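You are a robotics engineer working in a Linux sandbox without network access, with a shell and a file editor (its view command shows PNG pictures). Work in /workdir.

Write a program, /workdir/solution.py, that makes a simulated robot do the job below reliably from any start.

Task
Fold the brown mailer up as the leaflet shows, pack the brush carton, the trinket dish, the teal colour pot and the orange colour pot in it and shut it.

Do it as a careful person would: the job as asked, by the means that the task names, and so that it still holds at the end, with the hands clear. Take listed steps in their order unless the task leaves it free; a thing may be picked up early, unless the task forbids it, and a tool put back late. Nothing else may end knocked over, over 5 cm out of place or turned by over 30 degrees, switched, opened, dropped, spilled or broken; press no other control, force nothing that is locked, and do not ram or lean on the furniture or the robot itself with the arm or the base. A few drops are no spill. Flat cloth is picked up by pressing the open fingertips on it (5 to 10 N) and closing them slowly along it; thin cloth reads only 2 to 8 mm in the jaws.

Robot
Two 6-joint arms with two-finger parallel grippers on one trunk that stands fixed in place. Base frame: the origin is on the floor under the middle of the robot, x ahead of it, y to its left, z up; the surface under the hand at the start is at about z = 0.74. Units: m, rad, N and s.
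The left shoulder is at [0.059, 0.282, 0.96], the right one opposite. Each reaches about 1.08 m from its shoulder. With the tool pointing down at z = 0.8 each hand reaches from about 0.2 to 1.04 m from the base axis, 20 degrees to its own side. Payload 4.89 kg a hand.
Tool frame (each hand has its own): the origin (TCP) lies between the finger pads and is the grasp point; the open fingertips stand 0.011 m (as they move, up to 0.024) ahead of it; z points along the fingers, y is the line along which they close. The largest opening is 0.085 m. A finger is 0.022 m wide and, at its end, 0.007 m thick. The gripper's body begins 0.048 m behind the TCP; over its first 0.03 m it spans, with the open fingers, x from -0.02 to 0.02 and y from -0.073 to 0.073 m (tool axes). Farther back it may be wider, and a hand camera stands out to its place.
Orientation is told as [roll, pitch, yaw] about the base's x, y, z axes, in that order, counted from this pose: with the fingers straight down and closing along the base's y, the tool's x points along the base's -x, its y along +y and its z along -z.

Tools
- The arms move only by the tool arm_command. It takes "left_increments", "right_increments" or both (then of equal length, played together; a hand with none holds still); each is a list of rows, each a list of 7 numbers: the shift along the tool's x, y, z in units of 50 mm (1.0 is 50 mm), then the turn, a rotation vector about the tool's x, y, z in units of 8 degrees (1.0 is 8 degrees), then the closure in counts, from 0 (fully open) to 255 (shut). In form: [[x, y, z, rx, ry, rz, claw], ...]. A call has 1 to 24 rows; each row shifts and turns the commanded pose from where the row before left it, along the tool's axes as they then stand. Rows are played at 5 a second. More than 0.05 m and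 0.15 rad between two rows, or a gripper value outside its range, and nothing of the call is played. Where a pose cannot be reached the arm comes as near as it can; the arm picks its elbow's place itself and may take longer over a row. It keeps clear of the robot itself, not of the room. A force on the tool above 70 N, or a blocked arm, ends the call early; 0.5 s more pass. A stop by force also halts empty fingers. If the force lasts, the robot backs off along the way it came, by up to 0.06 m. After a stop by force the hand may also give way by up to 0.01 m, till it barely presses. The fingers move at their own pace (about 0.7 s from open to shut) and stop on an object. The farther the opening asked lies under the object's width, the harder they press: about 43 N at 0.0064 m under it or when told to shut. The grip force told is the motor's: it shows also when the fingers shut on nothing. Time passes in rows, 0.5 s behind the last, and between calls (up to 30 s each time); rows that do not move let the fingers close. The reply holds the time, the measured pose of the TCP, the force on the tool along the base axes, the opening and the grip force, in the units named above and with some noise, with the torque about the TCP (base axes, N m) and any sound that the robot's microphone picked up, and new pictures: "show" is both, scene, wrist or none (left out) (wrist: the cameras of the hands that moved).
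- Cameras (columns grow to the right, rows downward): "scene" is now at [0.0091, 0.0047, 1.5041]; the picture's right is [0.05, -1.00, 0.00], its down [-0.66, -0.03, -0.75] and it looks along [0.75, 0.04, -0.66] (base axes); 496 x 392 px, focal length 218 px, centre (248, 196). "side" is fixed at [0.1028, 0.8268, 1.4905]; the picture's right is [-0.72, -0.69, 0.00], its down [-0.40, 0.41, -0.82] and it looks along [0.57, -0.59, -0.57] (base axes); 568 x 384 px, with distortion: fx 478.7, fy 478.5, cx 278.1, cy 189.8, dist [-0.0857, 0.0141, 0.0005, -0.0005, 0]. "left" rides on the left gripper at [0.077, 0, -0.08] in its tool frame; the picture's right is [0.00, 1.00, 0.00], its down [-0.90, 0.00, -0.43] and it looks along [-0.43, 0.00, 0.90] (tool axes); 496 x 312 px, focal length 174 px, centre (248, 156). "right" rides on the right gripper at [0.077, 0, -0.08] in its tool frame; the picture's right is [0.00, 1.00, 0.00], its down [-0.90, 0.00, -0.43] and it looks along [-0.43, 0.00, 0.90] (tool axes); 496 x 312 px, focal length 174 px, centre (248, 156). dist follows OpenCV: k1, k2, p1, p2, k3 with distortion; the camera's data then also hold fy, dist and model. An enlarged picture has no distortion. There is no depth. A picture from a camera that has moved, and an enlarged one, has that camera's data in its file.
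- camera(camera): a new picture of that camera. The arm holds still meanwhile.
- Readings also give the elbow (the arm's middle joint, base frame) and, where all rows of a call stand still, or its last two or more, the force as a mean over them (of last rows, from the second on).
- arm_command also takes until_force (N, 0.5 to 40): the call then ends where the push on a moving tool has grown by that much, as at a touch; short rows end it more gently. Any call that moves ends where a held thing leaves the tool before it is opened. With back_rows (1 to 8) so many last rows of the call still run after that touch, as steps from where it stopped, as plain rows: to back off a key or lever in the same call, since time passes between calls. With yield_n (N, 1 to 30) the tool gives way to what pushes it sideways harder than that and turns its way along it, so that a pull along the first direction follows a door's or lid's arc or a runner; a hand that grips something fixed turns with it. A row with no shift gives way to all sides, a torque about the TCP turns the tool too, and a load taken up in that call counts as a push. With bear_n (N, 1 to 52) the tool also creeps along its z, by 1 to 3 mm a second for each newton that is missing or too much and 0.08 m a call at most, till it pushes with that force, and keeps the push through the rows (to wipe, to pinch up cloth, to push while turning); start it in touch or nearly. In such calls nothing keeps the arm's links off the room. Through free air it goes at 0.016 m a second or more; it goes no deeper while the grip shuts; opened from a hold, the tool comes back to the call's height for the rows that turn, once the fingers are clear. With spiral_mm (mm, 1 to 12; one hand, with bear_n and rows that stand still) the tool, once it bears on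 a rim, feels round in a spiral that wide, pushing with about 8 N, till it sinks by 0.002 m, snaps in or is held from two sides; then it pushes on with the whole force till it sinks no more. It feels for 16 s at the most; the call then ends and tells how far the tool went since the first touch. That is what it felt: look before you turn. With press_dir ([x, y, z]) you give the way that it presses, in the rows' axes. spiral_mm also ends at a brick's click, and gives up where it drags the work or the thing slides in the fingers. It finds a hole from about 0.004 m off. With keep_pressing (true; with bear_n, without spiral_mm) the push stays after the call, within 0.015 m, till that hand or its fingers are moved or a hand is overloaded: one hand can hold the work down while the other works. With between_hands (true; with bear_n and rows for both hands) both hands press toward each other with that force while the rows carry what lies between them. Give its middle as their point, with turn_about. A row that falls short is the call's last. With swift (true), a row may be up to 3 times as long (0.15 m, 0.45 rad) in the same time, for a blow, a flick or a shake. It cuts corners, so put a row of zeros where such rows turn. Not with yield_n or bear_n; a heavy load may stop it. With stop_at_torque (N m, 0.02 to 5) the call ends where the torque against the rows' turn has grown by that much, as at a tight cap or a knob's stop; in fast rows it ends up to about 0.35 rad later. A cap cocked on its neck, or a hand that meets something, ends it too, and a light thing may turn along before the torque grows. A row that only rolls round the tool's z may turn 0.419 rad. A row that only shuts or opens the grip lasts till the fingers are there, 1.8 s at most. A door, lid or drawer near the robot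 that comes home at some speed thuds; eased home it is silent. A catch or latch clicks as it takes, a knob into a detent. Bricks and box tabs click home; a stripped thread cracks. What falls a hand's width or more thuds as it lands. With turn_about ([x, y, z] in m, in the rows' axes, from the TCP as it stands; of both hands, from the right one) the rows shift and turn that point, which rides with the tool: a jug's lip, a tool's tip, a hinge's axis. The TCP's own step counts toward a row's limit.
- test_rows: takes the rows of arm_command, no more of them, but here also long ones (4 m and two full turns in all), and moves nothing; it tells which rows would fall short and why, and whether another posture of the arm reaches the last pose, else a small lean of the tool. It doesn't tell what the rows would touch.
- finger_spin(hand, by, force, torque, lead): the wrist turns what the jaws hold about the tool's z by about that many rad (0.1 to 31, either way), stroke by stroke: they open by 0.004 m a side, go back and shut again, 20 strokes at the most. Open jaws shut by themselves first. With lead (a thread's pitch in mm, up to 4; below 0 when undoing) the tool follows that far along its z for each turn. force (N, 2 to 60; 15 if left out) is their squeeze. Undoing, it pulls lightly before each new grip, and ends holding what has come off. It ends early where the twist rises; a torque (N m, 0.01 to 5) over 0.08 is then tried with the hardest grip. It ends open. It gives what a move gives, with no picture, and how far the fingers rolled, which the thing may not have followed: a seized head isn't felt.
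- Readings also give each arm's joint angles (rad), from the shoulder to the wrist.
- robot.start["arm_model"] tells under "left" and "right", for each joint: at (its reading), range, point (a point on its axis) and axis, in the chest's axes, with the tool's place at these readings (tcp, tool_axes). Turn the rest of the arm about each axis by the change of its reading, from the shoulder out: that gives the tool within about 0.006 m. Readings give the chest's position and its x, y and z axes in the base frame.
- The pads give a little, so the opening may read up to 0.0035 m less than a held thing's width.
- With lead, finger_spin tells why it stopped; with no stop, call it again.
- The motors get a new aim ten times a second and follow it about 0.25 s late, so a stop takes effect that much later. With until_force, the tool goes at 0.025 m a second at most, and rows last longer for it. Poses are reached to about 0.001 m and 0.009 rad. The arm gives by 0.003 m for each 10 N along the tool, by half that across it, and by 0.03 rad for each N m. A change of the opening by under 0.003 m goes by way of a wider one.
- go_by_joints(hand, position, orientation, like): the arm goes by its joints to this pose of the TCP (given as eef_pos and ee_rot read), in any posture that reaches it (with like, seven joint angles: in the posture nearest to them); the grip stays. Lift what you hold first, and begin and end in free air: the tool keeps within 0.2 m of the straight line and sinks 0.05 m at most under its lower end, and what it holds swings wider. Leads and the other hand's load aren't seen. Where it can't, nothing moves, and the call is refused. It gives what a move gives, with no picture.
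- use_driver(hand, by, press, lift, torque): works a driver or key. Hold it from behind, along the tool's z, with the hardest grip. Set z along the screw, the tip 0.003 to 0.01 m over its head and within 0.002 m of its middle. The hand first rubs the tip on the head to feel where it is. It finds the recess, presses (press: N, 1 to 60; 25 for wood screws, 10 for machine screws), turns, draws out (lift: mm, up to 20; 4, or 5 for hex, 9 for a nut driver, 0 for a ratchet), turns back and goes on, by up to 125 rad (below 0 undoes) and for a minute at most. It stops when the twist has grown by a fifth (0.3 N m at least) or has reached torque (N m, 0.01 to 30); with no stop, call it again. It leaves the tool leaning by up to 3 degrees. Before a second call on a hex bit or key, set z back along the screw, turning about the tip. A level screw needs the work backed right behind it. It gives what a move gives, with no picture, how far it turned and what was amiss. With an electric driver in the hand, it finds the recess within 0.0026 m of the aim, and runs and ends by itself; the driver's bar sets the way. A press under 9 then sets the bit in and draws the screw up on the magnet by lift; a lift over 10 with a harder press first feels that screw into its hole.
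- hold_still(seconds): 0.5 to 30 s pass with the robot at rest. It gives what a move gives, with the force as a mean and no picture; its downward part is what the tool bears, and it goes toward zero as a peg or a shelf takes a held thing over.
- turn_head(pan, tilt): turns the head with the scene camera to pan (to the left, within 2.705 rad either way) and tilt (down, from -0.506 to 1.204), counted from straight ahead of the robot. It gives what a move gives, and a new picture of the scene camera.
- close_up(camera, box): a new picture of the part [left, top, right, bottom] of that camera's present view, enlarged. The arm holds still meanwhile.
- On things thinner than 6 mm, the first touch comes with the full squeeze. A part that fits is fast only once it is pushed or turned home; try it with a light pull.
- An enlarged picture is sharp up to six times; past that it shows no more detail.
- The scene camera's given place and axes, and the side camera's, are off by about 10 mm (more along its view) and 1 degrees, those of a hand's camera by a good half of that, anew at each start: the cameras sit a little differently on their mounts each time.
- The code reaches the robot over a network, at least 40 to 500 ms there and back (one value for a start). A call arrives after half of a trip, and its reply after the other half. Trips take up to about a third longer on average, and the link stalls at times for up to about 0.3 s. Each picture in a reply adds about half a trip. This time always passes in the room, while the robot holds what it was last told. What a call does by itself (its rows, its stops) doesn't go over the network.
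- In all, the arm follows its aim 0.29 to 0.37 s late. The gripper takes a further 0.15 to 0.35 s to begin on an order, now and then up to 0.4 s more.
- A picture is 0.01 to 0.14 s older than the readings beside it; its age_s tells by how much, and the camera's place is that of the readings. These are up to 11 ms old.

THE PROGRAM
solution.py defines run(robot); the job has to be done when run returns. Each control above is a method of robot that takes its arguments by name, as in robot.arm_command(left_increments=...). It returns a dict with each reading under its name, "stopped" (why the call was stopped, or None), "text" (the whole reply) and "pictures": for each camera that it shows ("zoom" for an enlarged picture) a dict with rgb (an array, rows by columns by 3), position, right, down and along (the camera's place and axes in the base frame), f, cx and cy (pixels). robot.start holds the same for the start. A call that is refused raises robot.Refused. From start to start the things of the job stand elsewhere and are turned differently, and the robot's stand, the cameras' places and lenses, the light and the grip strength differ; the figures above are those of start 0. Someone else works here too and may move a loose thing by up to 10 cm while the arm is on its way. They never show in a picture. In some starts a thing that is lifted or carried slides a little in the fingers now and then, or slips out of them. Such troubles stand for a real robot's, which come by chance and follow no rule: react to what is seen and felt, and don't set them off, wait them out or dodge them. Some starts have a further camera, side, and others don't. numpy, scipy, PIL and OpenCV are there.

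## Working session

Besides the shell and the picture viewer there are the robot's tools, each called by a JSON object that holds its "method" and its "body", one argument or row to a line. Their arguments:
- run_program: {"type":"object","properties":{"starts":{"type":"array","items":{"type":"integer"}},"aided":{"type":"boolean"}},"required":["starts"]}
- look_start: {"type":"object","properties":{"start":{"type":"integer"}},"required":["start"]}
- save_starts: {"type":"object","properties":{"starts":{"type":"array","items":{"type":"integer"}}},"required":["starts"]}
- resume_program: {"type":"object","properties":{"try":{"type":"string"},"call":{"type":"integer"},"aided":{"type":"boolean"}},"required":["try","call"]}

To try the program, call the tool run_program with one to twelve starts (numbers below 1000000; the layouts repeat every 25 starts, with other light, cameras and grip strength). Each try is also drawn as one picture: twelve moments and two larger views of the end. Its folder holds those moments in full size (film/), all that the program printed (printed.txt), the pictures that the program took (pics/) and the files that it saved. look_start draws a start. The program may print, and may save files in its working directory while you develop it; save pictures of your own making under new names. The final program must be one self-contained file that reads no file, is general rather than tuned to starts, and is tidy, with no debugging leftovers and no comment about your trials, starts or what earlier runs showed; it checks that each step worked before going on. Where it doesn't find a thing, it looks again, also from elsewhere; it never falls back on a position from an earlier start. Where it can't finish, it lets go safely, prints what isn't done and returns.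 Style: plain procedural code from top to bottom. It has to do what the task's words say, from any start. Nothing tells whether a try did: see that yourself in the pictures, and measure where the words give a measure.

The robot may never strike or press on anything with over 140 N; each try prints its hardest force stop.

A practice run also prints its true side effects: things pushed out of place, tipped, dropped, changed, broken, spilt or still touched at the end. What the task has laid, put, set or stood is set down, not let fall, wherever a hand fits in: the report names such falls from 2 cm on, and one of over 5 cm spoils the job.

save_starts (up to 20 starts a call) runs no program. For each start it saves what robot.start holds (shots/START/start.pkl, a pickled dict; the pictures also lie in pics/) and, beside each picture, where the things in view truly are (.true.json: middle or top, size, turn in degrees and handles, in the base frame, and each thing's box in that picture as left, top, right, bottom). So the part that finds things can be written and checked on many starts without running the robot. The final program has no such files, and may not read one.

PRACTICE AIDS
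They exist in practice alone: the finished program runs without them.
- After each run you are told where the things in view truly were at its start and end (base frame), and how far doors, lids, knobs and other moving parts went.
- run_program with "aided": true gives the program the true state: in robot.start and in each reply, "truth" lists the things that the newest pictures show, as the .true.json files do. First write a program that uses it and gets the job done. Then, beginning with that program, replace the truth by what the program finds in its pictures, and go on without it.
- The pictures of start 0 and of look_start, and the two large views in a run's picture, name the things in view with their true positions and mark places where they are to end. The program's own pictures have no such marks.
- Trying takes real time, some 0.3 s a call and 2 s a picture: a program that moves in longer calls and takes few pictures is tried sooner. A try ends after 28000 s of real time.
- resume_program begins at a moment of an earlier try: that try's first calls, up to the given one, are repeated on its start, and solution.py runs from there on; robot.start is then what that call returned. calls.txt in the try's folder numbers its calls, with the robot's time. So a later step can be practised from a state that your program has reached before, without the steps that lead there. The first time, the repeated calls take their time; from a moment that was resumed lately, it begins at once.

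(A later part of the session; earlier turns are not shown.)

```bash
cd /workdir; cat dev/p4.py
```

```text
# ---------------------------------------------------------------- folding the tray

def pin(hand, u, v, camera, lean, toward, depth=10):
    """Pins the mailer to the table with shut fingertips."""
    move(hand, at(hand, u, v, 18, camera, lean, toward))
    move(hand, at(hand, u, v, 1 - depth, camera, lean, toward), step=6)
    expect(8 < force(hand)[2] < 60, "the mailer is not held down")


def bear_down(hand, newtons):
    for _ in range(5):
        missing = newtons - force(hand)[2]
        if missing > 2:
            move(hand, raised(aim(hand), -min(0.4 * missing, 5)), step=2)


def tip_height(hand):
    position, axes, opening = measured(hand)
    return position[2] + axes[2, 2] * tip_length(opening) - TABLE_Z


def approach(way):
    """Takes the hands along poses that depend on the mailer's place, and follows if it has moved meanwhile."""
    move_both(way())
    for _ in range(3):
        if observe() < 5:
            return
        move_both({hand: poses[-1:] for hand, poses in way().items()})
    raise Trouble("the mailer does not lie still")


def pin_base(hand):
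    approach(lambda: {hand: [at(hand, 25, -2, 130, -45, 15, -20)]})
    pin(hand, 25, -2, -45, 15, -20)


def unpin(hand):
    move(hand, raised(aim(hand), 135))
    rest(hand)


def is_near(name, angle, tolerance):
    return abs(state["folds"][name] - angle) <= tolerance


def hold_front_wall(hand):
    """Takes hold of the standing front wall and, if the box has been moved, slides it home."""
    def astride(height):
        return backed(opened(at(hand, 46, -58.5, 36, 0, 25, -9), 24), height)

    approach(lambda: {hand: [astride(110)]})
    move(hand, astride(30), astride(0), step=25)
    set_jaws(hand, 0)
    expect(1 < jaws(hand) < 6, "the fingers have missed the front wall")
    if not is_home(7, 12, 3):
        state["box"] = state["home"]
        move(hand, opened(astride(0), 0), step=10, twist=3)


def release_front_wall(hand):
    set_jaws(hand, 24)
    move(hand, backed(aim(hand), 50), opened(at(hand, 150, -70, 125, 0, 25, -9), 24))


def get_set(*panels):
    """Before a fold: the items out of the way, the box at home, the hands beside it and the panels' angles known."""
    make_room()
    if not is_home(7, 12, 3):
        hold_front_wall("left")
        release_front_wall("left")
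    rest(*HANDS)
    observe({name: state["folds"].get(name, 0) for name in panels})


def behind_front_wall(angle, u, radius=42, lean=0):
    return at("right", u, *swung((-56, 0), radius, 180 - angle), -90, lean, -90, offset=(-11, 0, 0))


def raise_front_wall():
    """The front wall lies over the table's edge: a slanted finger lifts it and folds it well past upright, as it springs back."""
    make_room()
    bring_home()
    approach(lambda: {"left": [at("left", 15, 25, 110, 0, 25, 20)], "right": [at("right", 30, -150, 110, -90, 20, -90)]})
    expect(is_home(12, 25, 7), "the blank has been moved")
    pin("left", 15, 25, 0, 25, 20)
    move("right", behind_front_wall(20, 30, 85, 35), behind_front_wall(-12, 30, 68, 35))
    move("right", *[behind_front_wall(angle, np.interp(angle, [40, 110], [30, 50]), np.interp(angle, [-12, 15, 50], [52, 48, 42]),
                                      np.interp(angle, [30, 80], [35, 0])) for angle in np.linspace(-12, 150, 24)], step=8)
    wait(3)
    move("right", *[behind_front_wall(angle, 50) for angle in range(140, 70, -15)], at("right", 50, -100, 110, -90))
    move("left", raised(aim("left"), 110))
    rest(*HANDS)
    observe({"front wall": 84, "left front ear": -10, "right front ear": -10})
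    expect(is_near("front wall", 88, 22), "the front wall does not stand")


def lifting_base(angle, opening=0):
    """The right hand holding the front wall while the base swings up about the back crease."""
    lean = angle * 0.44
    v, z = swung((56, 0), 114, 180 - angle) + 12 * unit(90 - lean)
    return at("right", 50, v, z, 0, lean, 90, opening)


def behind_lid(angle):
    """The right fingertips under the lid, sliding in toward the back wall as both swing up."""
    stages = [20, 90, 105, 120, 135, 145, 160]
    radius = np.interp(angle, stages, [172, 170, 160, 120, 72, 46, 42])
    lean = np.interp(angle, stages, [65, 60, 50, 35, 20, 10, 5])
    u = np.interp(angle, stages, [65, 65, 62, 55, 45, 35, 30])
    out = unit(angle - 90)
    v, z = swung((56, 0), radius, angle) + out * (1 + 11 * abs(out[0]) + 7 * abs(out[1]) * np.sin(np.radians(lean)))
    return at("right", u, v, z, -90, lean, 0)


def crease_back_wall():
    """Nothing gets under the flat lid, so the back wall is pinned and the base swung up instead: the lid then lifts off the table."""
    approach(lambda: {"right": [at("right", 50, -57, 100, opening=35)]})
    move("right", at("right", 50, -57, 13, opening=35), step=20)
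    set_jaws("right", 0)
    expect(1 < jaws("right") < 6, "the fingers have missed the front wall")
    state["box"] = state["home"]
    move("right", lifting_base(0), step=10)
    approach(lambda: {"left": [at("left", 60, 82, 100, 0, 25, 0)]})
    pin("left", 60, 82, 0, 25, 0, depth=7)
    move("right", *[lifting_base(angle) for angle in range(7, 64, 7)])
    wait(1)
    move("right", *[lifting_base(angle) for angle in range(56, 27, -7)])
    move("left", raised(aim("left"), 30), at("left", 150, 60, 90, 0, 25, 0))
    move_both({"right": [lifting_base(angle) for angle in (21, 14, 7, 0)], "left": [at("left", 130, -5, 60, 0, 35, 0)]})
    pin("left", 130, -5, 0, 35, 0, depth=7)
    set_jaws("right", 28)
    move("right", at("right", 50, -58, 100, opening=28))
    rest("right")
    observe({"back wall": 22})
    expect(state["folds"]["back wall"] > 12, "the lid has not lifted off the table")


def fold_back_wall():
    """Swings the lid and the back wall far over the base, then does the front wall again, so that both stay upright."""
    get_set("back wall")
    if state["folds"]["back wall"] < 12:
        crease_back_wall()
    else:
        move("left", at("left", 130, -5, 100, 0, 35, 0))
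        pin("left", 130, -5, 0, 35, 0, depth=7)
    move("right", at("right", 200, 60, 130, -90, 10, 0), at("right", 160, 225, 90, -90, 50, 0), at("right", 110, 225, 42, -90, 65, 0))
    move("right", at("right", 65, 222, 42, -90, 65, 0), step=20)
    move("right", *[behind_lid(angle) for angle in [*range(20, 91, 7), *np.arange(96, 160, 4.5)]])
    wait(8)
    move("right", *[behind_lid(angle) for angle in range(150, 69, -10)], at("right", 200, 150, 170, -90, 40, 0), ready("right"))
    move("right", at("right", 40, -110, 130, -90), at("right", 40, -100, 45, -90))
    move("right", *[behind_front_wall(angle, 40) for angle in np.linspace(70, 159, 13)])
    wait(8)
    move("right", *[behind_front_wall(angle, 40) for angle in range(150, 70, -15)], at("right", 40, -100, 110, -90))
    move("left", raised(aim("left"), 110))
    rest(*HANDS)
    observe({"back wall": 92, "lid": 0, "front wall": 93, **{f"{hand} {end} ear": -20 for hand in HANDS for end in ("front", "back")}})
    expect(is_near("back wall", 93, 10) and is_near("front wall", 93, 10), "the front and back walls do not stand upright")


def behind_flap(hand, hinge, end, radius, z, angle, lean, toward, gap=0):
    """Shut fingertips on the outer face of an upright flap that is turned in by an angle, at the front (-1) or back (1) end."""
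    out = unit(end * (90 - angle))
    axes = at(hand, 0, 0, 0, -90, lean, toward)[1]
    u, v = swung(hinge, radius, -end * angle) + out * (1 + gap + tip_extent(axes, level(box_bearing(hand, bearing(out)))))
    return at(hand, u, v, z, -90, lean, toward)


def behind_ear(hand, end, angle, gap=0):
    toward = end * np.interp(angle, [-35, 0, 45, 90, 165], [55, 30, 10, -5, -25] if end < 0 else [38, 25, 3, -10, -25])
    lean = 40 if end < 0 else np.interp(angle, [-30, 0, 60, 110], [41, 48, 48, 40])
    return behind_flap(hand, (88.3, end * 57), end, 33, 12, angle, lean, toward, gap)


def fold_ears(hand):
    """Turns the two ears of one side in, far enough for them to spring back to square."""
    ears = {f"{hand} back ear": 1, f"{hand} front ear": -1}
    get_set(*ears)
    pin_base(OTHER[hand])
    for end in (end for name, end in ears.items() if state["folds"][name] <= 55):
        start, finish = behind_ear(hand, end, -30, 10), behind_ear(hand, end, 75, 5)
        move(hand, raised(backed(start, 60), 40), backed(start, 60), start)
        move(hand, *[behind_ear(hand, end, angle) for angle in np.linspace(-30, 166, 21)])
        wait(1)
        move(hand, *[behind_ear(hand, end, angle) for angle in np.linspace(166, 85, 6)], finish, backed(finish, 60), raised(backed(finish, 60), 60))
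    rest(hand)
    unpin(OTHER[hand])
    observe({"back wall": 85, "front wall": 85, **dict.fromkeys(ears, 90)})
    expect(all(state["folds"][name] > 55 for name in ears), f"the {hand} ears have not turned in")


def crease_side(hand):
    """Wedges the edge of the flat side flap off the table, so that a finger can get under it."""
    def at_edge(u, z):
        return at(hand, u, 0, z, offset=(-11, 0, 0))

    for radius in (49.5, 48, 46.5):
        move(hand, at_edge(218, 100), at_edge(214, 20))
        move(hand, at_edge(213, 6), at_edge(212, -1), at_edge(147.5 + radius, -1), step=3)
        move(hand, *[at_edge(*swung((147.5, -1), radius, angle)) for angle in [1.5, 3, 4.5, *np.arange(6, 56, 2.5)]])
        move(hand, at_edge(190, 48), at_edge(222, 45))
        rest(hand)
        observe({f"{hand} inner wall": 20})
        if state["folds"][f"{hand} inner wall"] > 5:
            return
    raise Trouble(f"the {hand} side flap has not lifted")


def under_side(hand, u, z, lean):
    """The inner edge of the shut fingertips at a point, the wrist leaning outward."""
    return at(hand, u, -10, z, 0, lean, 0, offset=(-11, 0, 0))


def lift_side(hand):
    """Gets under the side flap and swings it up by its far edge, so that it stays well off the table."""
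    move(hand, under_side(hand, 218, 100, 15), under_side(hand, 218, 40, 15))
    move(hand, under_side(hand, 214, 11, 22), under_side(hand, 197, 11, 22), step=10)
    way = [under_side(hand, *swung((90.8, 1), np.interp(angle, [10, 40], [103, 97]), angle), np.interp(angle, [10, 60], [25, 35]))
           for angle in range(10, 91, 8)]
    move(hand, *way, *way[-3:3:-2])


def stand_side(hand):
    """Pushes the outer wall upright and slides up over its top, which tips the inner wall over the ears."""
    move(hand, under_side(hand, 185, 75, 35), under_side(hand, 170, 24, 35))
    move(hand, *[under_side(hand, *swung((91.8, 1), 46, angle), 35) for angle in range(30, 91, 10)], step=10)
    move(hand, *[under_side(hand, u, z, 35) for u, z in ((91.8, 59), (86, 68), (80, 69))], step=4)


def press_ridge(hand):
    """Folds the stiffer of the two creases along the top of the wall by rolling the fingertips over it under load."""
    def on_ridge(u, z, lean):
        return at(hand, u, -10, z, 0, lean, 0)

    move(hand, on_ridge(88, 62, 30), step=3)
    move(hand, on_ridge(88, 58, 28), on_ridge(87, 54, 23), on_ridge(86, 48, 20), step=2, twist=4)
    move(hand, on_ridge(86.5, 45, 10), on_ridge(88, 44, 0), step=2, twist=4)
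    bear_down(hand, 30)
    if tip_height(hand) > 58:
        bear_down(hand, 52)
    wait(2)
    move(hand, on_ridge(88, 66, 10), on_ridge(120, 85, 20), on_ridge(170, 90, 20), step=15)


def astride_side(hand, u, z, lean, opening):
    """The outer fingertip's pad at a point, the jaws closing across the side wall."""
    return at(hand, u, 0, z, -90, lean, 0, opening, (0, SIDE[hand] * opening / 2, 0))


def close_side(hand):
    """Takes the sprung double wall between the fingers and stands it up over the ears."""
    move(hand, astride_side(hand, 185, 70, 30, 38), astride_side(hand, 170, 42, 35, 38))
    move(hand, astride_side(hand, 92.5, 45, 35, 38), step=10)
    move(hand, *[astride_side(hand, 92.4, *stage) for stage in ((38, 25, 36), (28, 12, 32), (20, 0, 24))], step=4, twist=4)


def squeeze_side(hand):
    """Squeezes the double wall shut and drags its inner half down, so that the tabs find their slots."""
    for opening in (16, 10, 6, 2):
        move(hand, astride_side(hand, min(92.3, 88.5 + opening / 2), 16, 0, opening), step=3)
    thickness = jaws(hand)
    if state["clicks"] < 2:
        move(hand, astride_side(hand, 89.5, 9, 0, 2), step=2)
    move(hand, astride_side(hand, 105, 16, 0, 33))
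    move(hand, astride_side(hand, 105, 25, 0, 70))
    move(hand, raised(aim(hand), 80))
    expect(4 < thickness < 12, f"the {hand} wall has not closed over the ears")


def lock_side(hand):
    """Presses on the double wall until its two tabs click into the base."""
    move(hand, at(hand, 88.5, -10, 105))
    move(hand, at(hand, 88.5, -10, 62), step=15)
    move(hand, at(hand, 88.5, -10, 51), step=2)
    for newtons in (15, 25, 40):
        if state["clicks"] < 2:
            bear_down(hand, newtons)
    locked = state["clicks"] >= 2 or tip_height(hand) < 55.6
    move(hand, at(hand, 88.5, -10, 130))
    expect(locked, f"the tabs of the {hand} wall have not clicked in")


def fold_side(hand):
    get_set(f"{hand} outer wall")
    pin_base(OTHER[hand])
    if state["folds"][f"{hand} outer wall"] < 25:
        crease_side(hand)
        lift_side(hand)
    stand_side(hand)
    press_ridge(hand)
    state["clicks"] = 0
    close_side(hand)
    squeeze_side(hand)
    lock_side(hand)
    rest(hand)
    unpin(OTHER[hand])
    state["folds"].update({f"{hand} {panel}": 90 for panel in ("wall top", "inner wall", "front ear", "back ear")})
    observe({f"{hand} outer wall": 90, "back wall": 90, "lid": state["folds"]["lid"]})
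    expect(is_near(f"{hand} outer wall", 90, 8), f"the {hand} wall does not stay upright")
```

```bash
cd /workdir; cat dev/p5.py; cat dev/debug.py; cat dev/build.sh
```

```text
# ---------------------------------------------------------------- packing

# Each item is gripped this high over its underside, the wrist pitched toward the hand's camera. In the box it is tilted
# about its lower edge, so that the hand's knuckles stay clear of the nearest wall.
PACKING = {
    "teal pot": {"hand": "right", "grip": 10, "pitch": 15, "spot": (52, 21), "camera": -90, "tilt": 18, "toward": 180},
    "orange pot": {"hand": "right", "grip": 10, "pitch": 15, "spot": (52, -21), "camera": -90, "tilt": 18, "toward": 180},
    "brush carton": {"hand": "left", "grip": 8, "pitch": 0, "spot": (21, 34), "camera": 0, "tilt": 24, "toward": -90},
    "trinket dish": {"hand": "left", "grip": 7, "pitch": 10, "spot": (18, -13), "camera": -90, "tilt": 0, "toward": 0}}


def pose_in_box(name):
    plan, half = PACKING[name], ITEMS[name]["size"][1] / 2
    hand, (u, v) = plan["hand"], plan["spot"]
    camera, toward = box_bearing(hand, plan["camera"]), box_bearing(hand, plan["toward"])
    tilt = turn(level(toward + 90), plan["tilt"])
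    underside = box_point(SIDE[hand] * u, v, 3) + half * (level(toward) - tilt @ level(toward))
    return grip_pose(name, underside, tilt @ hand_axes(camera, plan["pitch"], camera), tilt @ Z)


def put_in(name):
    hand, (u, v) = PACKING[name]["hand"], PACKING[name]["spot"]
    grip = pick(name, True)
    camera = box_bearing(hand, PACKING[name]["camera"])
    carry(hand, grip_pose(name, box_point(SIDE[hand] * 235, 0, 35), hand_axes(camera, PACKING[name]["pitch"], camera)))
    observe()
    down = pose_in_box(name)
    above = box_point(SIDE[hand] * u / 2, min(v, 0) - 10, 108), down[1], grip[2]
    move(hand, (box_point(SIDE[hand] * 175, -15, 108), down[1], grip[2]), above, opened(raised(down, 50), grip[2]), step=25)
    put_down(name, down)
    move(hand, opened(above, aim(hand)[2]), step=20)


def is_in_box(place):
    return (abs(in_box_frame(place)) < (90, 58)).all()


def look_inside(hand, names):
    """The places of those of the named items that are in the box. One that shows from neither side may be lying askew."""
    places, views, middle = {}, [], state["box"][:2]
    for u, v in ((70, -28), (110, -65)):
        if len(places) < len(names):
            move(hand, at(hand, u, v, 130, 180, 20, 0))
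            wait()
            views.append(look(hand))
        for name in names:
            place = None if name in places else spot_item(name, views[-1:], middle - (65, 130), middle + (65, 130))
            if place is not None and is_in_box(place) and all(distance(place, other) > 12 for other in places.values()):
                places[name] = place
    rest(hand)
    for name in names:
        if name not in places:
            places.update({name: place for place in stray_patches(views[0], places)[:1]})
    return places


def pin_side_wall(hand):
    """Pins the box by the top of a side wall, beside the lid's way."""
    approach(lambda: {hand: [under_side(hand, 150, 100, 20)]})
    move(hand, under_side(hand, 88, 66, 20), step=15)
    trim_aim(hand)
    move(hand, under_side(hand, 88, 58, 20), under_side(hand, 87, 51, 20), step=2)
    bear_down(hand, 25)
    expect(15 < force(hand)[2] and tip_height(hand) > 46, "the box is not held down")


def slide_to_spot(name, place):
    """Drags an item in the box under a fingertip; a long one is squared up against the back wall."""
    def on_top(u, v, z):
        lean = np.array([-u / 6, -(v + 20) / 2.8])
        pose = at(hand, u, v, z, -90, np.linalg.norm(lean), bearing(lean))
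        return raised(pose, tip_extent(pose[1], Z))

    hand, (length, width, _) = PACKING[name]["hand"], ITEMS[name]["size"]
    start, goal = in_box_frame(place) * (SIDE[hand], 1), np.add(PACKING[name]["spot"], (0, 8 * (length > width)))
    pin_side_wall(OTHER[hand])
    move(hand, at(hand, 150, -25, 150, -90), on_top(*start, 130), on_top(*start, 70))
    z = 62
    for u, v in np.linspace(start, goal, 2 + int(distance(start, goal) / 6)):
        move(hand, on_top(u, v, z), step=6)
        while force(hand)[2] < 4 and z > 2:
            z -= 2
            move(hand, on_top(u, v, z))
    move(hand, on_top(*goal, z + 10), on_top(*goal, 130), at(hand, 150, -25, 150, -90))
    move(OTHER[hand], backed(aim(OTHER[hand]), 60))
    rest(*HANDS)


def off_its_spot(name, place):
    """How far an item in the box, or an end of a long one, lies from where it belongs."""
    length, width, _ = ITEMS[name]["size"]
    offset = in_box_frame(place) * (SIDE[PACKING[name]["hand"]], 1) - PACKING[name]["spot"]
    return max(np.linalg.norm(offset), (length - width) * abs(unit(place[2] - state["box"][2])[0]) * 0.7)


def is_stowed(name):
    """Looks for an item in the box. If it has fallen in, it and any that it has shifted are slid to their spots."""
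    names = [other for other in PACKING if other == name or other not in state["items"]]
    for tolerance in range(11, 21, 2):
        places = look_inside(PACKING[name]["hand"], names)
        astray = [other for other in names if other in places and off_its_spot(other, places[other]) > tolerance]
        if not astray:
            return name in places
        observe()
        slide_to_spot(astray[-1], places[astray[-1]])
    raise Trouble("the things in the box do not lie in order")


def pack(name):
    for _ in range(4):
        missing = survey(state["items"])
        observe()
        if name not in missing and not is_in_box(state["items"][name]):
            if choose_grip(name, state["items"][name], True) is None:
                clear_away(name)
                continue
            put_in(name)
        if is_stowed(name):
            del state["items"][name]
            return
    raise Trouble(f"the {name} is not in the box")


# ---------------------------------------------------------------- shutting

def behind_wing(hand, angle, gap=0):
    return behind_flap(hand, (82.2, 62), 1, 36, 88, angle, 50, np.interp(angle, [0, 45, 90, 175], [25, 3, -10, -35]), gap)


def fold_wing(hand):
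    """Turns a wing flat against the upright lid, so that it springs back to a little past square and will pass inside the wall."""
    hold_front_wall(OTHER[hand])
    start, finish = behind_wing(hand, 0, 10), behind_wing(hand, 70, 8)
    move(hand, at(hand, 210, 40, 150, -90, 40, 10), backed(start, 40), start)
    move(hand, *[behind_wing(hand, angle) for angle in np.linspace(0, 178, 22)])
    wait(3)
    move(hand, *[behind_wing(hand, angle) for angle in np.linspace(178, 80, 7)], finish, backed(finish, 60))
    release_front_wall(OTHER[hand])
    rest(*HANDS)
    observe({f"{hand} wing": 95, "lid": state["folds"]["lid"]})
    expect(state["folds"][f"{hand} wing"] > 75, f"the {hand} wing has not turned in")


def lid_edge(lid):
    """(v, z) of the crease between the lid and its tuck flap."""
    return swung((59.8, 55.3), 109.4, 90 + lid)


def on_tuck_flap(lid, tuck, opening=0, radius=22):
    return opened(at("right", 35, *swung(lid_edge(lid), radius, 90 + lid + tuck), 0, lid + tuck, -90), opening)


def pulling_lid(lid, down, lean, opening, gap=0):
    """The far right fingertip on the back of the lid, so far down from its edge."""
    far = swung(lid_edge(lid), down, lid - 90) + unit(lid) * (1 + gap)
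    return at("right", 0, *swung(far, -opening / 2, lean), 0, lean, -90, opening)


def astride_lid(lid, tuck, down_flap, down_lid):
    """One right fingertip outside the tuck flap and the other on the lid, each so far from the crease between them."""
    span = down_lid * unit(lid - 90) + unit(lid) - down_flap * unit(90 + lid + tuck) - unit(lid + tuck)
    return pulling_lid(lid, down_lid, bearing(span), np.linalg.norm(span))


def fold_tuck_flap():
    get_set("lid")
    hold_front_wall("left")
    above = at("right", 170, 20, 260, 0, 10, 0)
    move("right", above, at("right", 35, 50, 270, opening=40), on_tuck_flap(-4, 4, 40, 85), on_tuck_flap(-4, 4, 40))
    set_jaws("right", 0)
    expect(1 < jaws("right") < 6, "the fingers have missed the tuck flap")
    move("right", *[on_tuck_flap(np.interp(angle, [0, 105], [-4, -14]), angle) for angle in np.linspace(5, 105, 15)])
    wait(1)
    move("right", *[on_tuck_flap(np.interp(angle, [55, 105], [-4, -14]), angle) for angle in np.linspace(98, 57, 7)])
    set_jaws("right", 40)
    move("right", on_tuck_flap(-4, 57, 40, 80), above)
    release_front_wall("left")
    rest(*HANDS)
    observe({"tuck flap": 55, "lid": 0})
    expect(state["folds"]["tuck flap"] > 35, "the tuck flap has not turned in")


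def shut_lid():
    """One finger pulls the lid down; half way the other takes the tuck flap and keeps it turned in till it is behind the front wall."""
    rest(*HANDS)
    observe({"lid": state["folds"]["lid"]})
    pin_side_wall("left")
    lid = state["folds"]["lid"]
    start = pulling_lid(lid, 20, np.interp(lid, [10, 40], [0, -20]), 75, 12)
    above = raised(start, TABLE_Z + 240 - start[0][2]), at("right", 170, 0, 230, -45, opening=75)
    move("right", *above[::-1], raised(start, 50))
    trim_aim("right")
    move("right", start, step=15)
    move("right", *[pulling_lid(angle, 20, np.interp(angle, [10, 40], [0, -20]), 72) for angle in np.linspace(min(lid, 40), 48, 7)], step=10)
    move("right", pulling_lid(48, 20, -20, 50), step=4)
    for stage in ((50, 78, 32, 28), (53, 96, 31, 40), (60, 100, 29, 39), (66, 100, 27, 38), (71, 98, 24, 36), (76, 96, 19, 34)):
        move("right", astride_lid(*stage), step=8)
    set_jaws("right", 70)
    move("right", opened(at("right", 0, -50, 200), 70), above[1])
    move("left", backed(aim("left"), 60))
    rest(*HANDS)
    state["folds"]["tuck flap"] = 92
    observe({"back wall": 90, "lid": 74})
    expect(state["folds"]["lid"] > 66, "the tuck flap has not gone in")


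def press_lid():
    approach(lambda: {"right": [at("right", 0, -35, 125, -45)]})
    trim_aim("right")
    move("right", at("right", 0, -35, 95, -45), at("right", 0, -35, 56, -45), step=5)
    wait(3)
    move("right", at("right", 0, -35, 125, -45), step=10)
    rest("right")
    observe({"lid": 90})
    expect(is_near("lid", 90, 5), "the lid does not stay shut")


# ---------------------------------------------------------------- the job

def begin(robot):
    state.update(robot=robot, clicks=0, carried=None, slipped=set(), seats={}, folds={}, items={}, box=np.array([800.0, 0, 0]), edge=0)
    state["mounts"] = {camera: np.zeros(6) for camera in ("scene",) + HANDS}
    state["head view"] = as_view(robot.start["pictures"]["scene"], "scene")
    note(robot.start)
    state["aim"] = {hand: measured(hand) for hand in HANDS}
    state["readings since stop"] = dict.fromkeys(HANDS, 1000)
    chest = np.array(robot.start["chest position"])
    state["shoulders"] = {hand: (chest + robot.start["arm_model"][hand]["point"][0]) * 1000 for hand in HANDS}


def put_back():
    """Takes an item that is still held back to where it was picked up."""
    if state["carried"]:
        (name, grip), state["carried"] = state["carried"], None
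        hand = PACKING[name]["hand"]
        if jaws(hand) > grip[2] + 3:
            high = raised(aim(hand), max(0, TABLE_Z + 110 - aim(hand)[0][2]))
            move(hand, high, lane(hand, high), lane(hand, raised(grip, 60)), raised(grip, 60), step=25)
            put_down(name, grip)
        else:
            state["slipped"].add(name)


def withdraw(hand):
    """Opens a hand that holds something, backs it out along its fingers and takes it up and to its own side."""
    if jaws(hand) > aim(hand)[2] + 1:
        set_jaws(hand, min(jaws(hand) + 22, OPEN))
    if aim(hand)[0][2] < TABLE_Z + 160:
        tries(move, hand, backed(aim(hand), 60))
        position, axes, opening = raised(aim(hand), max(0, TABLE_Z + 190 - aim(hand)[0][2]))
        tries(move, hand, (position + Y * SIDE[hand] * 50, axes, opening))
    move(hand, opened(aside(hand), aim(hand)[2]))


def let_go():
    """Brings the hands clear after a mishap."""
    tries(wait)
    tries(put_back)
    for hand in sorted(HANDS, key=lambda hand: -aim(hand)[0][2]):
        any(tries(withdraw, hand) for _ in range(3))


def tries(action, *arguments):
    """Gives whether an action has worked, and says why if not."""
    try:
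        action(*arguments)
        return True
    except (Trouble, state["robot"].Refused) as trouble:
        print(f"{action.__name__}: {trouble}")
        return False


def attempt(step, *arguments):
    """Does one step of the job, again if need be. Gives whether it has worked."""
    for _ in range(4):
        if tries(step, *arguments):
            return True
        let_go()
    return False


JOB = [(calibrate,), (take_stock,), (make_room,), (bring_home,), (raise_front_wall,), (fold_back_wall,),
       (fold_ears, "right"), (fold_ears, "left"), (fold_side, "left"), (fold_side, "right"), *[(pack, name) for name in PACKING],
       (fold_wing, "left"), (fold_wing, "right"), (fold_tuck_flap,), (shut_lid,), (press_lid,), (step_aside,)]


def run(robot):
    begin(robot)
    for done, task in enumerate(JOB):
        if not attempt(*task):
            print("Not done:", "; ".join(" ".join([step.__name__, *arguments]).replace("_", " ") for step, *arguments in JOB[done:]))
            return
    print("The mailer is folded, packed and shut.")


# ================= DEV ONLY
import pickle,sys,traceback,os
MAXFAIL=3
np.set_printoptions(precision=1,suppress=True,linewidth=200)
def SIDEBOX():
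    import json; p=json.load(open(f"/workdir/runs/{RESUME[0]}/pics/000_side.json"))
    l=(box_point(0,10,80)/1000-np.array(p["position"]))@np.stack([p["right"],p["down"],p["along"]],axis=1); c=np.array([p["cx"],p["cy"]])+p["f"]*l[:2]/l[2]
    return [max(0,c[0]-75),max(0,c[1]-70),c[0]+75,c[1]+60]
LIDWATCH=(); TRACE=(); SPLIT=(); WATCH=(); WATCH_AT=(130,0,30)
DBG={"calls":0,"truth":[],"t":0,"n":0}
def log(*a):
    with open("log.txt","a") as f: print(*a,file=f)
class Proxy:
    def __init__(s,r): s.r=r; s.start=r.start; s.Refused=r.Refused
    def __getattr__(s,n):
        def f(**k):
            DBG["calls"]+=1; r=getattr(s.r,n)(**k)
            if r.get("truth") and n=="close_up": DBG["truth"]=r["truth"]
            if r.get("truth") and n=="camera": DBG["hand truth"]=r["truth"]
            for t in r.get("truth") or []:
                if t["name"] in("colour pot","brush carton","trinket dish") and "centre" in t:
                    c=np.array(t["centre"])*1000; K=DBG.setdefault("known",{}).setdefault(t["name"],[])
                    if all(np.linalg.norm(c-q)>8 for q in K):
                        if len(K)>=1+(t["name"]=="colour pot") and not state["carried"] and abs(in_box_frame(c)).max()>90: log(f"   MM #{DBG['calls']} {t['name']} now at",c,{k:v for k,v in t.items() if k not in("name","centre","size","box")})
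                        K.append(c)
            DBG["t"]=r.get("time_s",DBG["t"])
            odd=[l[:150] for l in r["text"].split("\n") if n=="arm_command" and any(w in l for w in ("reach","clear","short","heard","block"))]
            if (odd or r.get("stopped")) and not (r.get("stopped") and "held thing" in r["stopped"] and not state["carried"] and "heard" not in r["text"] and "squeeze_side" in [x.name for x in traceback.extract_stack()]):
                fr=[x for x in traceback.extract_stack() if x.name not in("f","move","move_both","set_jaws","<genexpr>")][-1]
                log(f"   !! #{DBG['calls']} {fr.name}:{fr.lineno}",(r.get("stopped") or "")[:110],*odd)
            return r
        return f
def short(n): return "".join(w[0] for w in n.split()) if n!="lid" else n
def true_box():
    T={t["name"]:t for t in DBG["truth"]}
    if "brown mailer" not in T: return None,{}
    m=T["brown mailer"]; A=[(0,0)]; B=[m["centre"][:2]]
    for k,p in {"front wall":(0,-56),"back wall":(0,56),"left outer wall":(-90.8,0),"right outer wall":(90.8,0)}.items():
        if "brown mailer "+k in T: A.append(p); B.append(T["brown mailer "+k]["pivot"][:2])
    A=np.array(A)@[1,1j]; B=np.array(B)@[1000,1000j]; z=((B-B.mean())*np.conj(A-A.mean())).sum()+4000*np.exp(1j*np.radians(m["yaw"])); z/=abs(z); c=B.mean()-z*A.mean()
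    return np.array([c.real,c.imag,np.degrees(np.angle(z))+90]),{k[13:].replace("lid wing","wing"):t["now"] for k,t in T.items() if k.startswith("brown mailer ") and "now" in t}
_fit=fit_mailer
def fit_mailer(*a,**k): DBG["share"]=_fit(*a,**k); return DBG["share"]
_views=mailer_views
def mailer_views():
    V=_views(); DBG["views"]=V; return V
_observe=observe
def observe(expected=None):
    import copy; before=copy.deepcopy({k:state[k] for k in("box","folds","mounts","edge")})
    try: return _observe(expected)
    finally:
        b,a=true_box(); DBG["n"]+=1; fr=[x for x in traceback.extract_stack() if x.name not in("observe",)][-1]
        s=f"  o{DBG['n']} #{DBG['calls']} {fr.name[:12]} s{DBG['share']:.2f} {state['box']}"
        if b is not None: s+=f" e{wrap(state['box']-b)}"
        s+="".join(f" {short(n)}={state['folds'][n]:.0f}"+(f"/{a[n]:.0f}" if n in a else "") for n in expected or {})
        s+="".join(f" ({short(n)} {v:.0f})" for n,v in a.items() if n not in(expected or {}) and abs(v-state['folds'].get(n,0))>4)
        log(s); pickle.dump((before,expected,[{**v,"rgb":np.uint8(np.clip(v["rgb"]*160,0,255))} for v in DBG["views"]],b,a),open(f"obs{DBG['n']:02d}.pkl","wb"))
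_mb=move_both
def move_both(ways,step=40,twist=8.4):
    fr=[x for x in traceback.extract_stack() if x.name not in("move","move_both","set_jaws")][-1]
    if fr.name in SPLIT and len(list(ways.values())[0])>1:
        for p in list(ways.values())[0]: move_both({list(ways)[0]:[p]},step,twist)
        return
    _mb(ways,step,twist)
    if fr.name in WATCH:
        h=list(ways)[0]; c=box_point(SIDE[h]*WATCH_AT[0],*WATCH_AT[1:]); look_closely(c-(60,70,35),c+(60,70,35)); b,a=true_box()
        d=measured(h)[0]-aim(h)[0]; log(f"    {fr.name[:7]}:{fr.lineno} #{DBG['calls']} d{d} f{force(h)} w{jaws(h):.1f}/h{tip_height(h):.1f}",*[f"{short(n)}={v:.0f}" for n,v in a.items() if n[0]==h[0] and n!="lid" or n in("back wall","front wall","lid","tuck flap")])
    if fr.name in LIDWATCH:
        c=box_point(0,10,70); look_closely(c-(90,130,70),c+(90,130,120)); b,a=true_box()
        try: state["robot"].close_up(camera="side",box=[int(n) for n in SIDEBOX()])
        except Exception: pass
        log(f"    {fr.name[:7]}:{fr.lineno} #{DBG['calls']} {''.join(h[0] for h in ways)} box{wrap(b-state['box']) if b is not None else ''} R d{measured('right')[0]-aim('right')[0]} f{force('right')} w{jaws('right'):.1f}/{aim('right')[2]:.0f} L f{force('left')}",*[f"{short(n)}={v:.0f}" for n,v in a.items() if n in("back wall","front wall","lid","tuck flap","left wing","right wing")])
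    if fr.name in TRACE and min(aim(h)[0][2] for h in ways)<772: log(f"    {fr.name[:8]}:{fr.lineno}",*[f"{h[0]} d{measured(h)[0]-aim(h)[0]} f{force(h)} l{np.hypot(*lean_and_yaw(aim(h)[1])[:2]):.0f}" for h in ways])
_inside=look_inside
def truth_in():
    T=[(t["name"],np.array(t["centre"])*1000,t) for t in DBG.get("hand truth",[]) if "centre" in t and t["name"] in("colour pot","brush carton","trinket dish")]
    return " ".join(f"{short(n)}{np.append(in_box_frame(p),p[2]-740).round().astype(int)}"+(f"t{t.get('tilt')}" if t.get("tilt") else "")+(f"y{wrap(t['yaw']-state['box'][2]-90,180):.0f}" if n[0]=="b" else "") for n,p,t in T if abs(in_box_frame(p)).max()<260)
def look_inside(hand,names):
    P=_inside(hand,names); log("  in",*[f"{short(n)}{in_box_frame(p).round().astype(int)}" for n,p in P.items()],"|",truth_in()); return P
_stray=stray_patches
def stray_patches(view,places):
    P=_stray(view,places); log("   SS stray",[in_box_frame(p).round() for p in P]); return P
_slide=slide_to_spot
def slide_to_spot(name,place):
    log("   SS slide",name,f"#{DBG['calls']}"); _slide(name,place)
DROP={}
_mb2=move_both
def move_both(ways,step=40,twist=8.4):
    st=[x.name for x in traceback.extract_stack() if x.name not in("move","move_both","set_jaws")]
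    if st[-1]=="put_in" and state["carried"] and DROP.get(state["carried"][0]) and len(list(ways.values())[0])==3:
        name=state["carried"][0]; u=DROP[name].pop(0); h=PACKING[name]["hand"]; S=in_steps(ways,step,twist)[h]
        S=in_steps({h:list(ways.values())[0][:2]},5,twist)[h]; k=min(range(len(S)),key=lambda k:abs(SIDE[h]*in_box_frame(S[k][0]+S[k][1][:,2]*20)[0]-u))
        _mb2({h:S[:k+1][::-4][::-1]},26,9); c,state["carried"]=state["carried"],None; set_jaws(h,ITEMS[name]["size"][1]+6); wait(); state["carried"]=c
        set_jaws(h,ITEMS[name]["size"][1]-8); look_closely((state["edge"],-350,740),(900,350,800)); DBG["hand truth"]=DBG["truth"]; log("   DD dropped",name,u,"|",truth_in()); raise Trouble("dropped")
    _mb2(ways,step,twist)
_check=check_aim
def check_aim(hand):
    DBG.setdefault("d",[]).append((hand[0],state["readings since stop"][hand],*(measured(hand)[0]-aim(hand)[0]).round(1))); _check(hand)
    with open("aim.txt","a") as f: print(DBG["calls"],*DBG["d"][-1],file=f)
_trim=trim_aim
def trim_aim(hand):
    a=aim(hand)[0]; m=measured(hand)[0]; _trim(hand); log("   trim",hand,m-a,aim(hand)[0]-a)
_park=park
def park(name):
    log("   PP park",name,state["items"][name]); _park(name)
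_pick=pick
def pick(name,fp):
    g=_pick(name,fp); log("   pick",name,state["items"][name],f"cam {bearing(g[1][:,0]):.0f} z{g[0][2]-740:.0f} w{jaws(PACKING[name]['hand']):.1f}"); return g
DU={}
def shifted(f):
    def g(hand):
        b=state["box"]; state["box"]=np.append(box_point(SIDE[hand]*DU.get(hand,0),0)[:2],b[2]); f(hand); state["box"]=b
    return g
press_ridge=shifted(press_ridge); stand_side=shifted(stand_side); lift_side=shifted(lift_side); close_side=shifted(close_side); squeeze_side=shifted(squeeze_side)
_expect=expect
def expect(c,m):
    if not c: log(f"   XX #{DBG['calls']}",m,[round(jaws(h),1) for h in HANDS],force("left"),force("right"))
    _expect(c,m)
def logged(step,k):
    def f(*a):
        log(f"{k} {step.__name__}{a or ''} #{DBG['calls']} t{DBG['t']:.0f}")
        pickle.dump(({k:v for k,v in state.items() if k!="robot"},DBG["calls"],DBG["n"]),open(f"state{k:02d}.pkl" if not os.path.exists(f"state{k:02d}.pkl") else f"state{k:02d}r.pkl","wb"))
        if k>=STOP: raise SystemExit
        try: return step(*a)
        except Trouble as t:
            log("   TT",t); DBG["fails"]=DBG.get("fails",0)+1
            if DBG["fails"]>MAXFAIL: print("TROUBLE",t); raise SystemExit
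            raise
    f.__name__=step.__name__; return f
_run=run; _begin=begin
def run(robot):
    global begin,JOB
    JOB=[(logged(s[0],k),*s[1:]) for k,s in enumerate(JOB)]
    if RESUME:
        def begin(r):
            s,DBG["calls"],DBG["n"]=pickle.load(open(f"/workdir/runs/{RESUME[0]}/state{RESUME[1]:02d}.pkl","rb")); state.update(s,robot=r); state.setdefault("slipped",set())
        JOB=JOB[RESUME[1]:]
    try: _run(Proxy(robot))
    except SystemExit: pass
    except Trouble as t: print("TROUBLE",t)
    log("end",DBG["t"])
#!/bin/bash
# usage: build.sh [STOP] [RESUME_DIR STEP]
cd /workdir; cat dev/p[0-9]*.py dev/debug.py > solution.py; echo "STOP=${1:-99}" >> solution.py
if [ -n "$2" ]; then echo "RESUME=('$2',$3)" >> solution.py; grep "^$3 " runs/$2/log.txt; else echo "RESUME=None" >> solution.py; fi
```

```bash
cd /workdir; dev/build.sh; tail -3 solution.py; cat dev/sum.py
```

```text
    log("end",DBG["t"])
STOP=99
RESUME=None
import sys,glob,re
for d in sorted(glob.glob(f'/workdir/runs/{sys.argv[1]}_*'),key=lambda d:int(d.split('start')[1])):
    try: L=open(d+'/log.txt').read().split('\n')
    except FileNotFoundError: print(d,'no log'); continue
    print('==',d.split('/')[-1]); step=''; vals=[]; ins=''; clicks=0
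    for l in L:
        if re.match(r'\d+ ',l): step=l.split(' #')[0]
        elif l.startswith('  in'): ins=l
        elif 'click' in l and '_side' in l: clicks+=l.split('heard')[1].count('click')
        elif l.startswith(('   !!','   TT','   MM','   PP','   SS','   DD','end')): print(' ',step,'|',l.strip()[:190].replace('; the commanded pose is now the measured one',''))
        elif l.startswith('  o'):
            s=float(re.search(r' s(\d\.\d+)',l).group(1)); e=re.search(r' e\[(.*?)\]',l); e=[abs(float(x)) for x in e.group(1).split()] if e else [0]
            if s<0.65 or max(e)>2: print(' ',step,'|',l.strip()[:150])
            vals+=re.findall(r' (\w+=\S+)',l)
    print('  ',' '.join(v for v in vals if not re.match('lid=-?[0-4](/|$)|..e=-',v)),f'clicks {clicks}'); print(ins) if ins else 0
```

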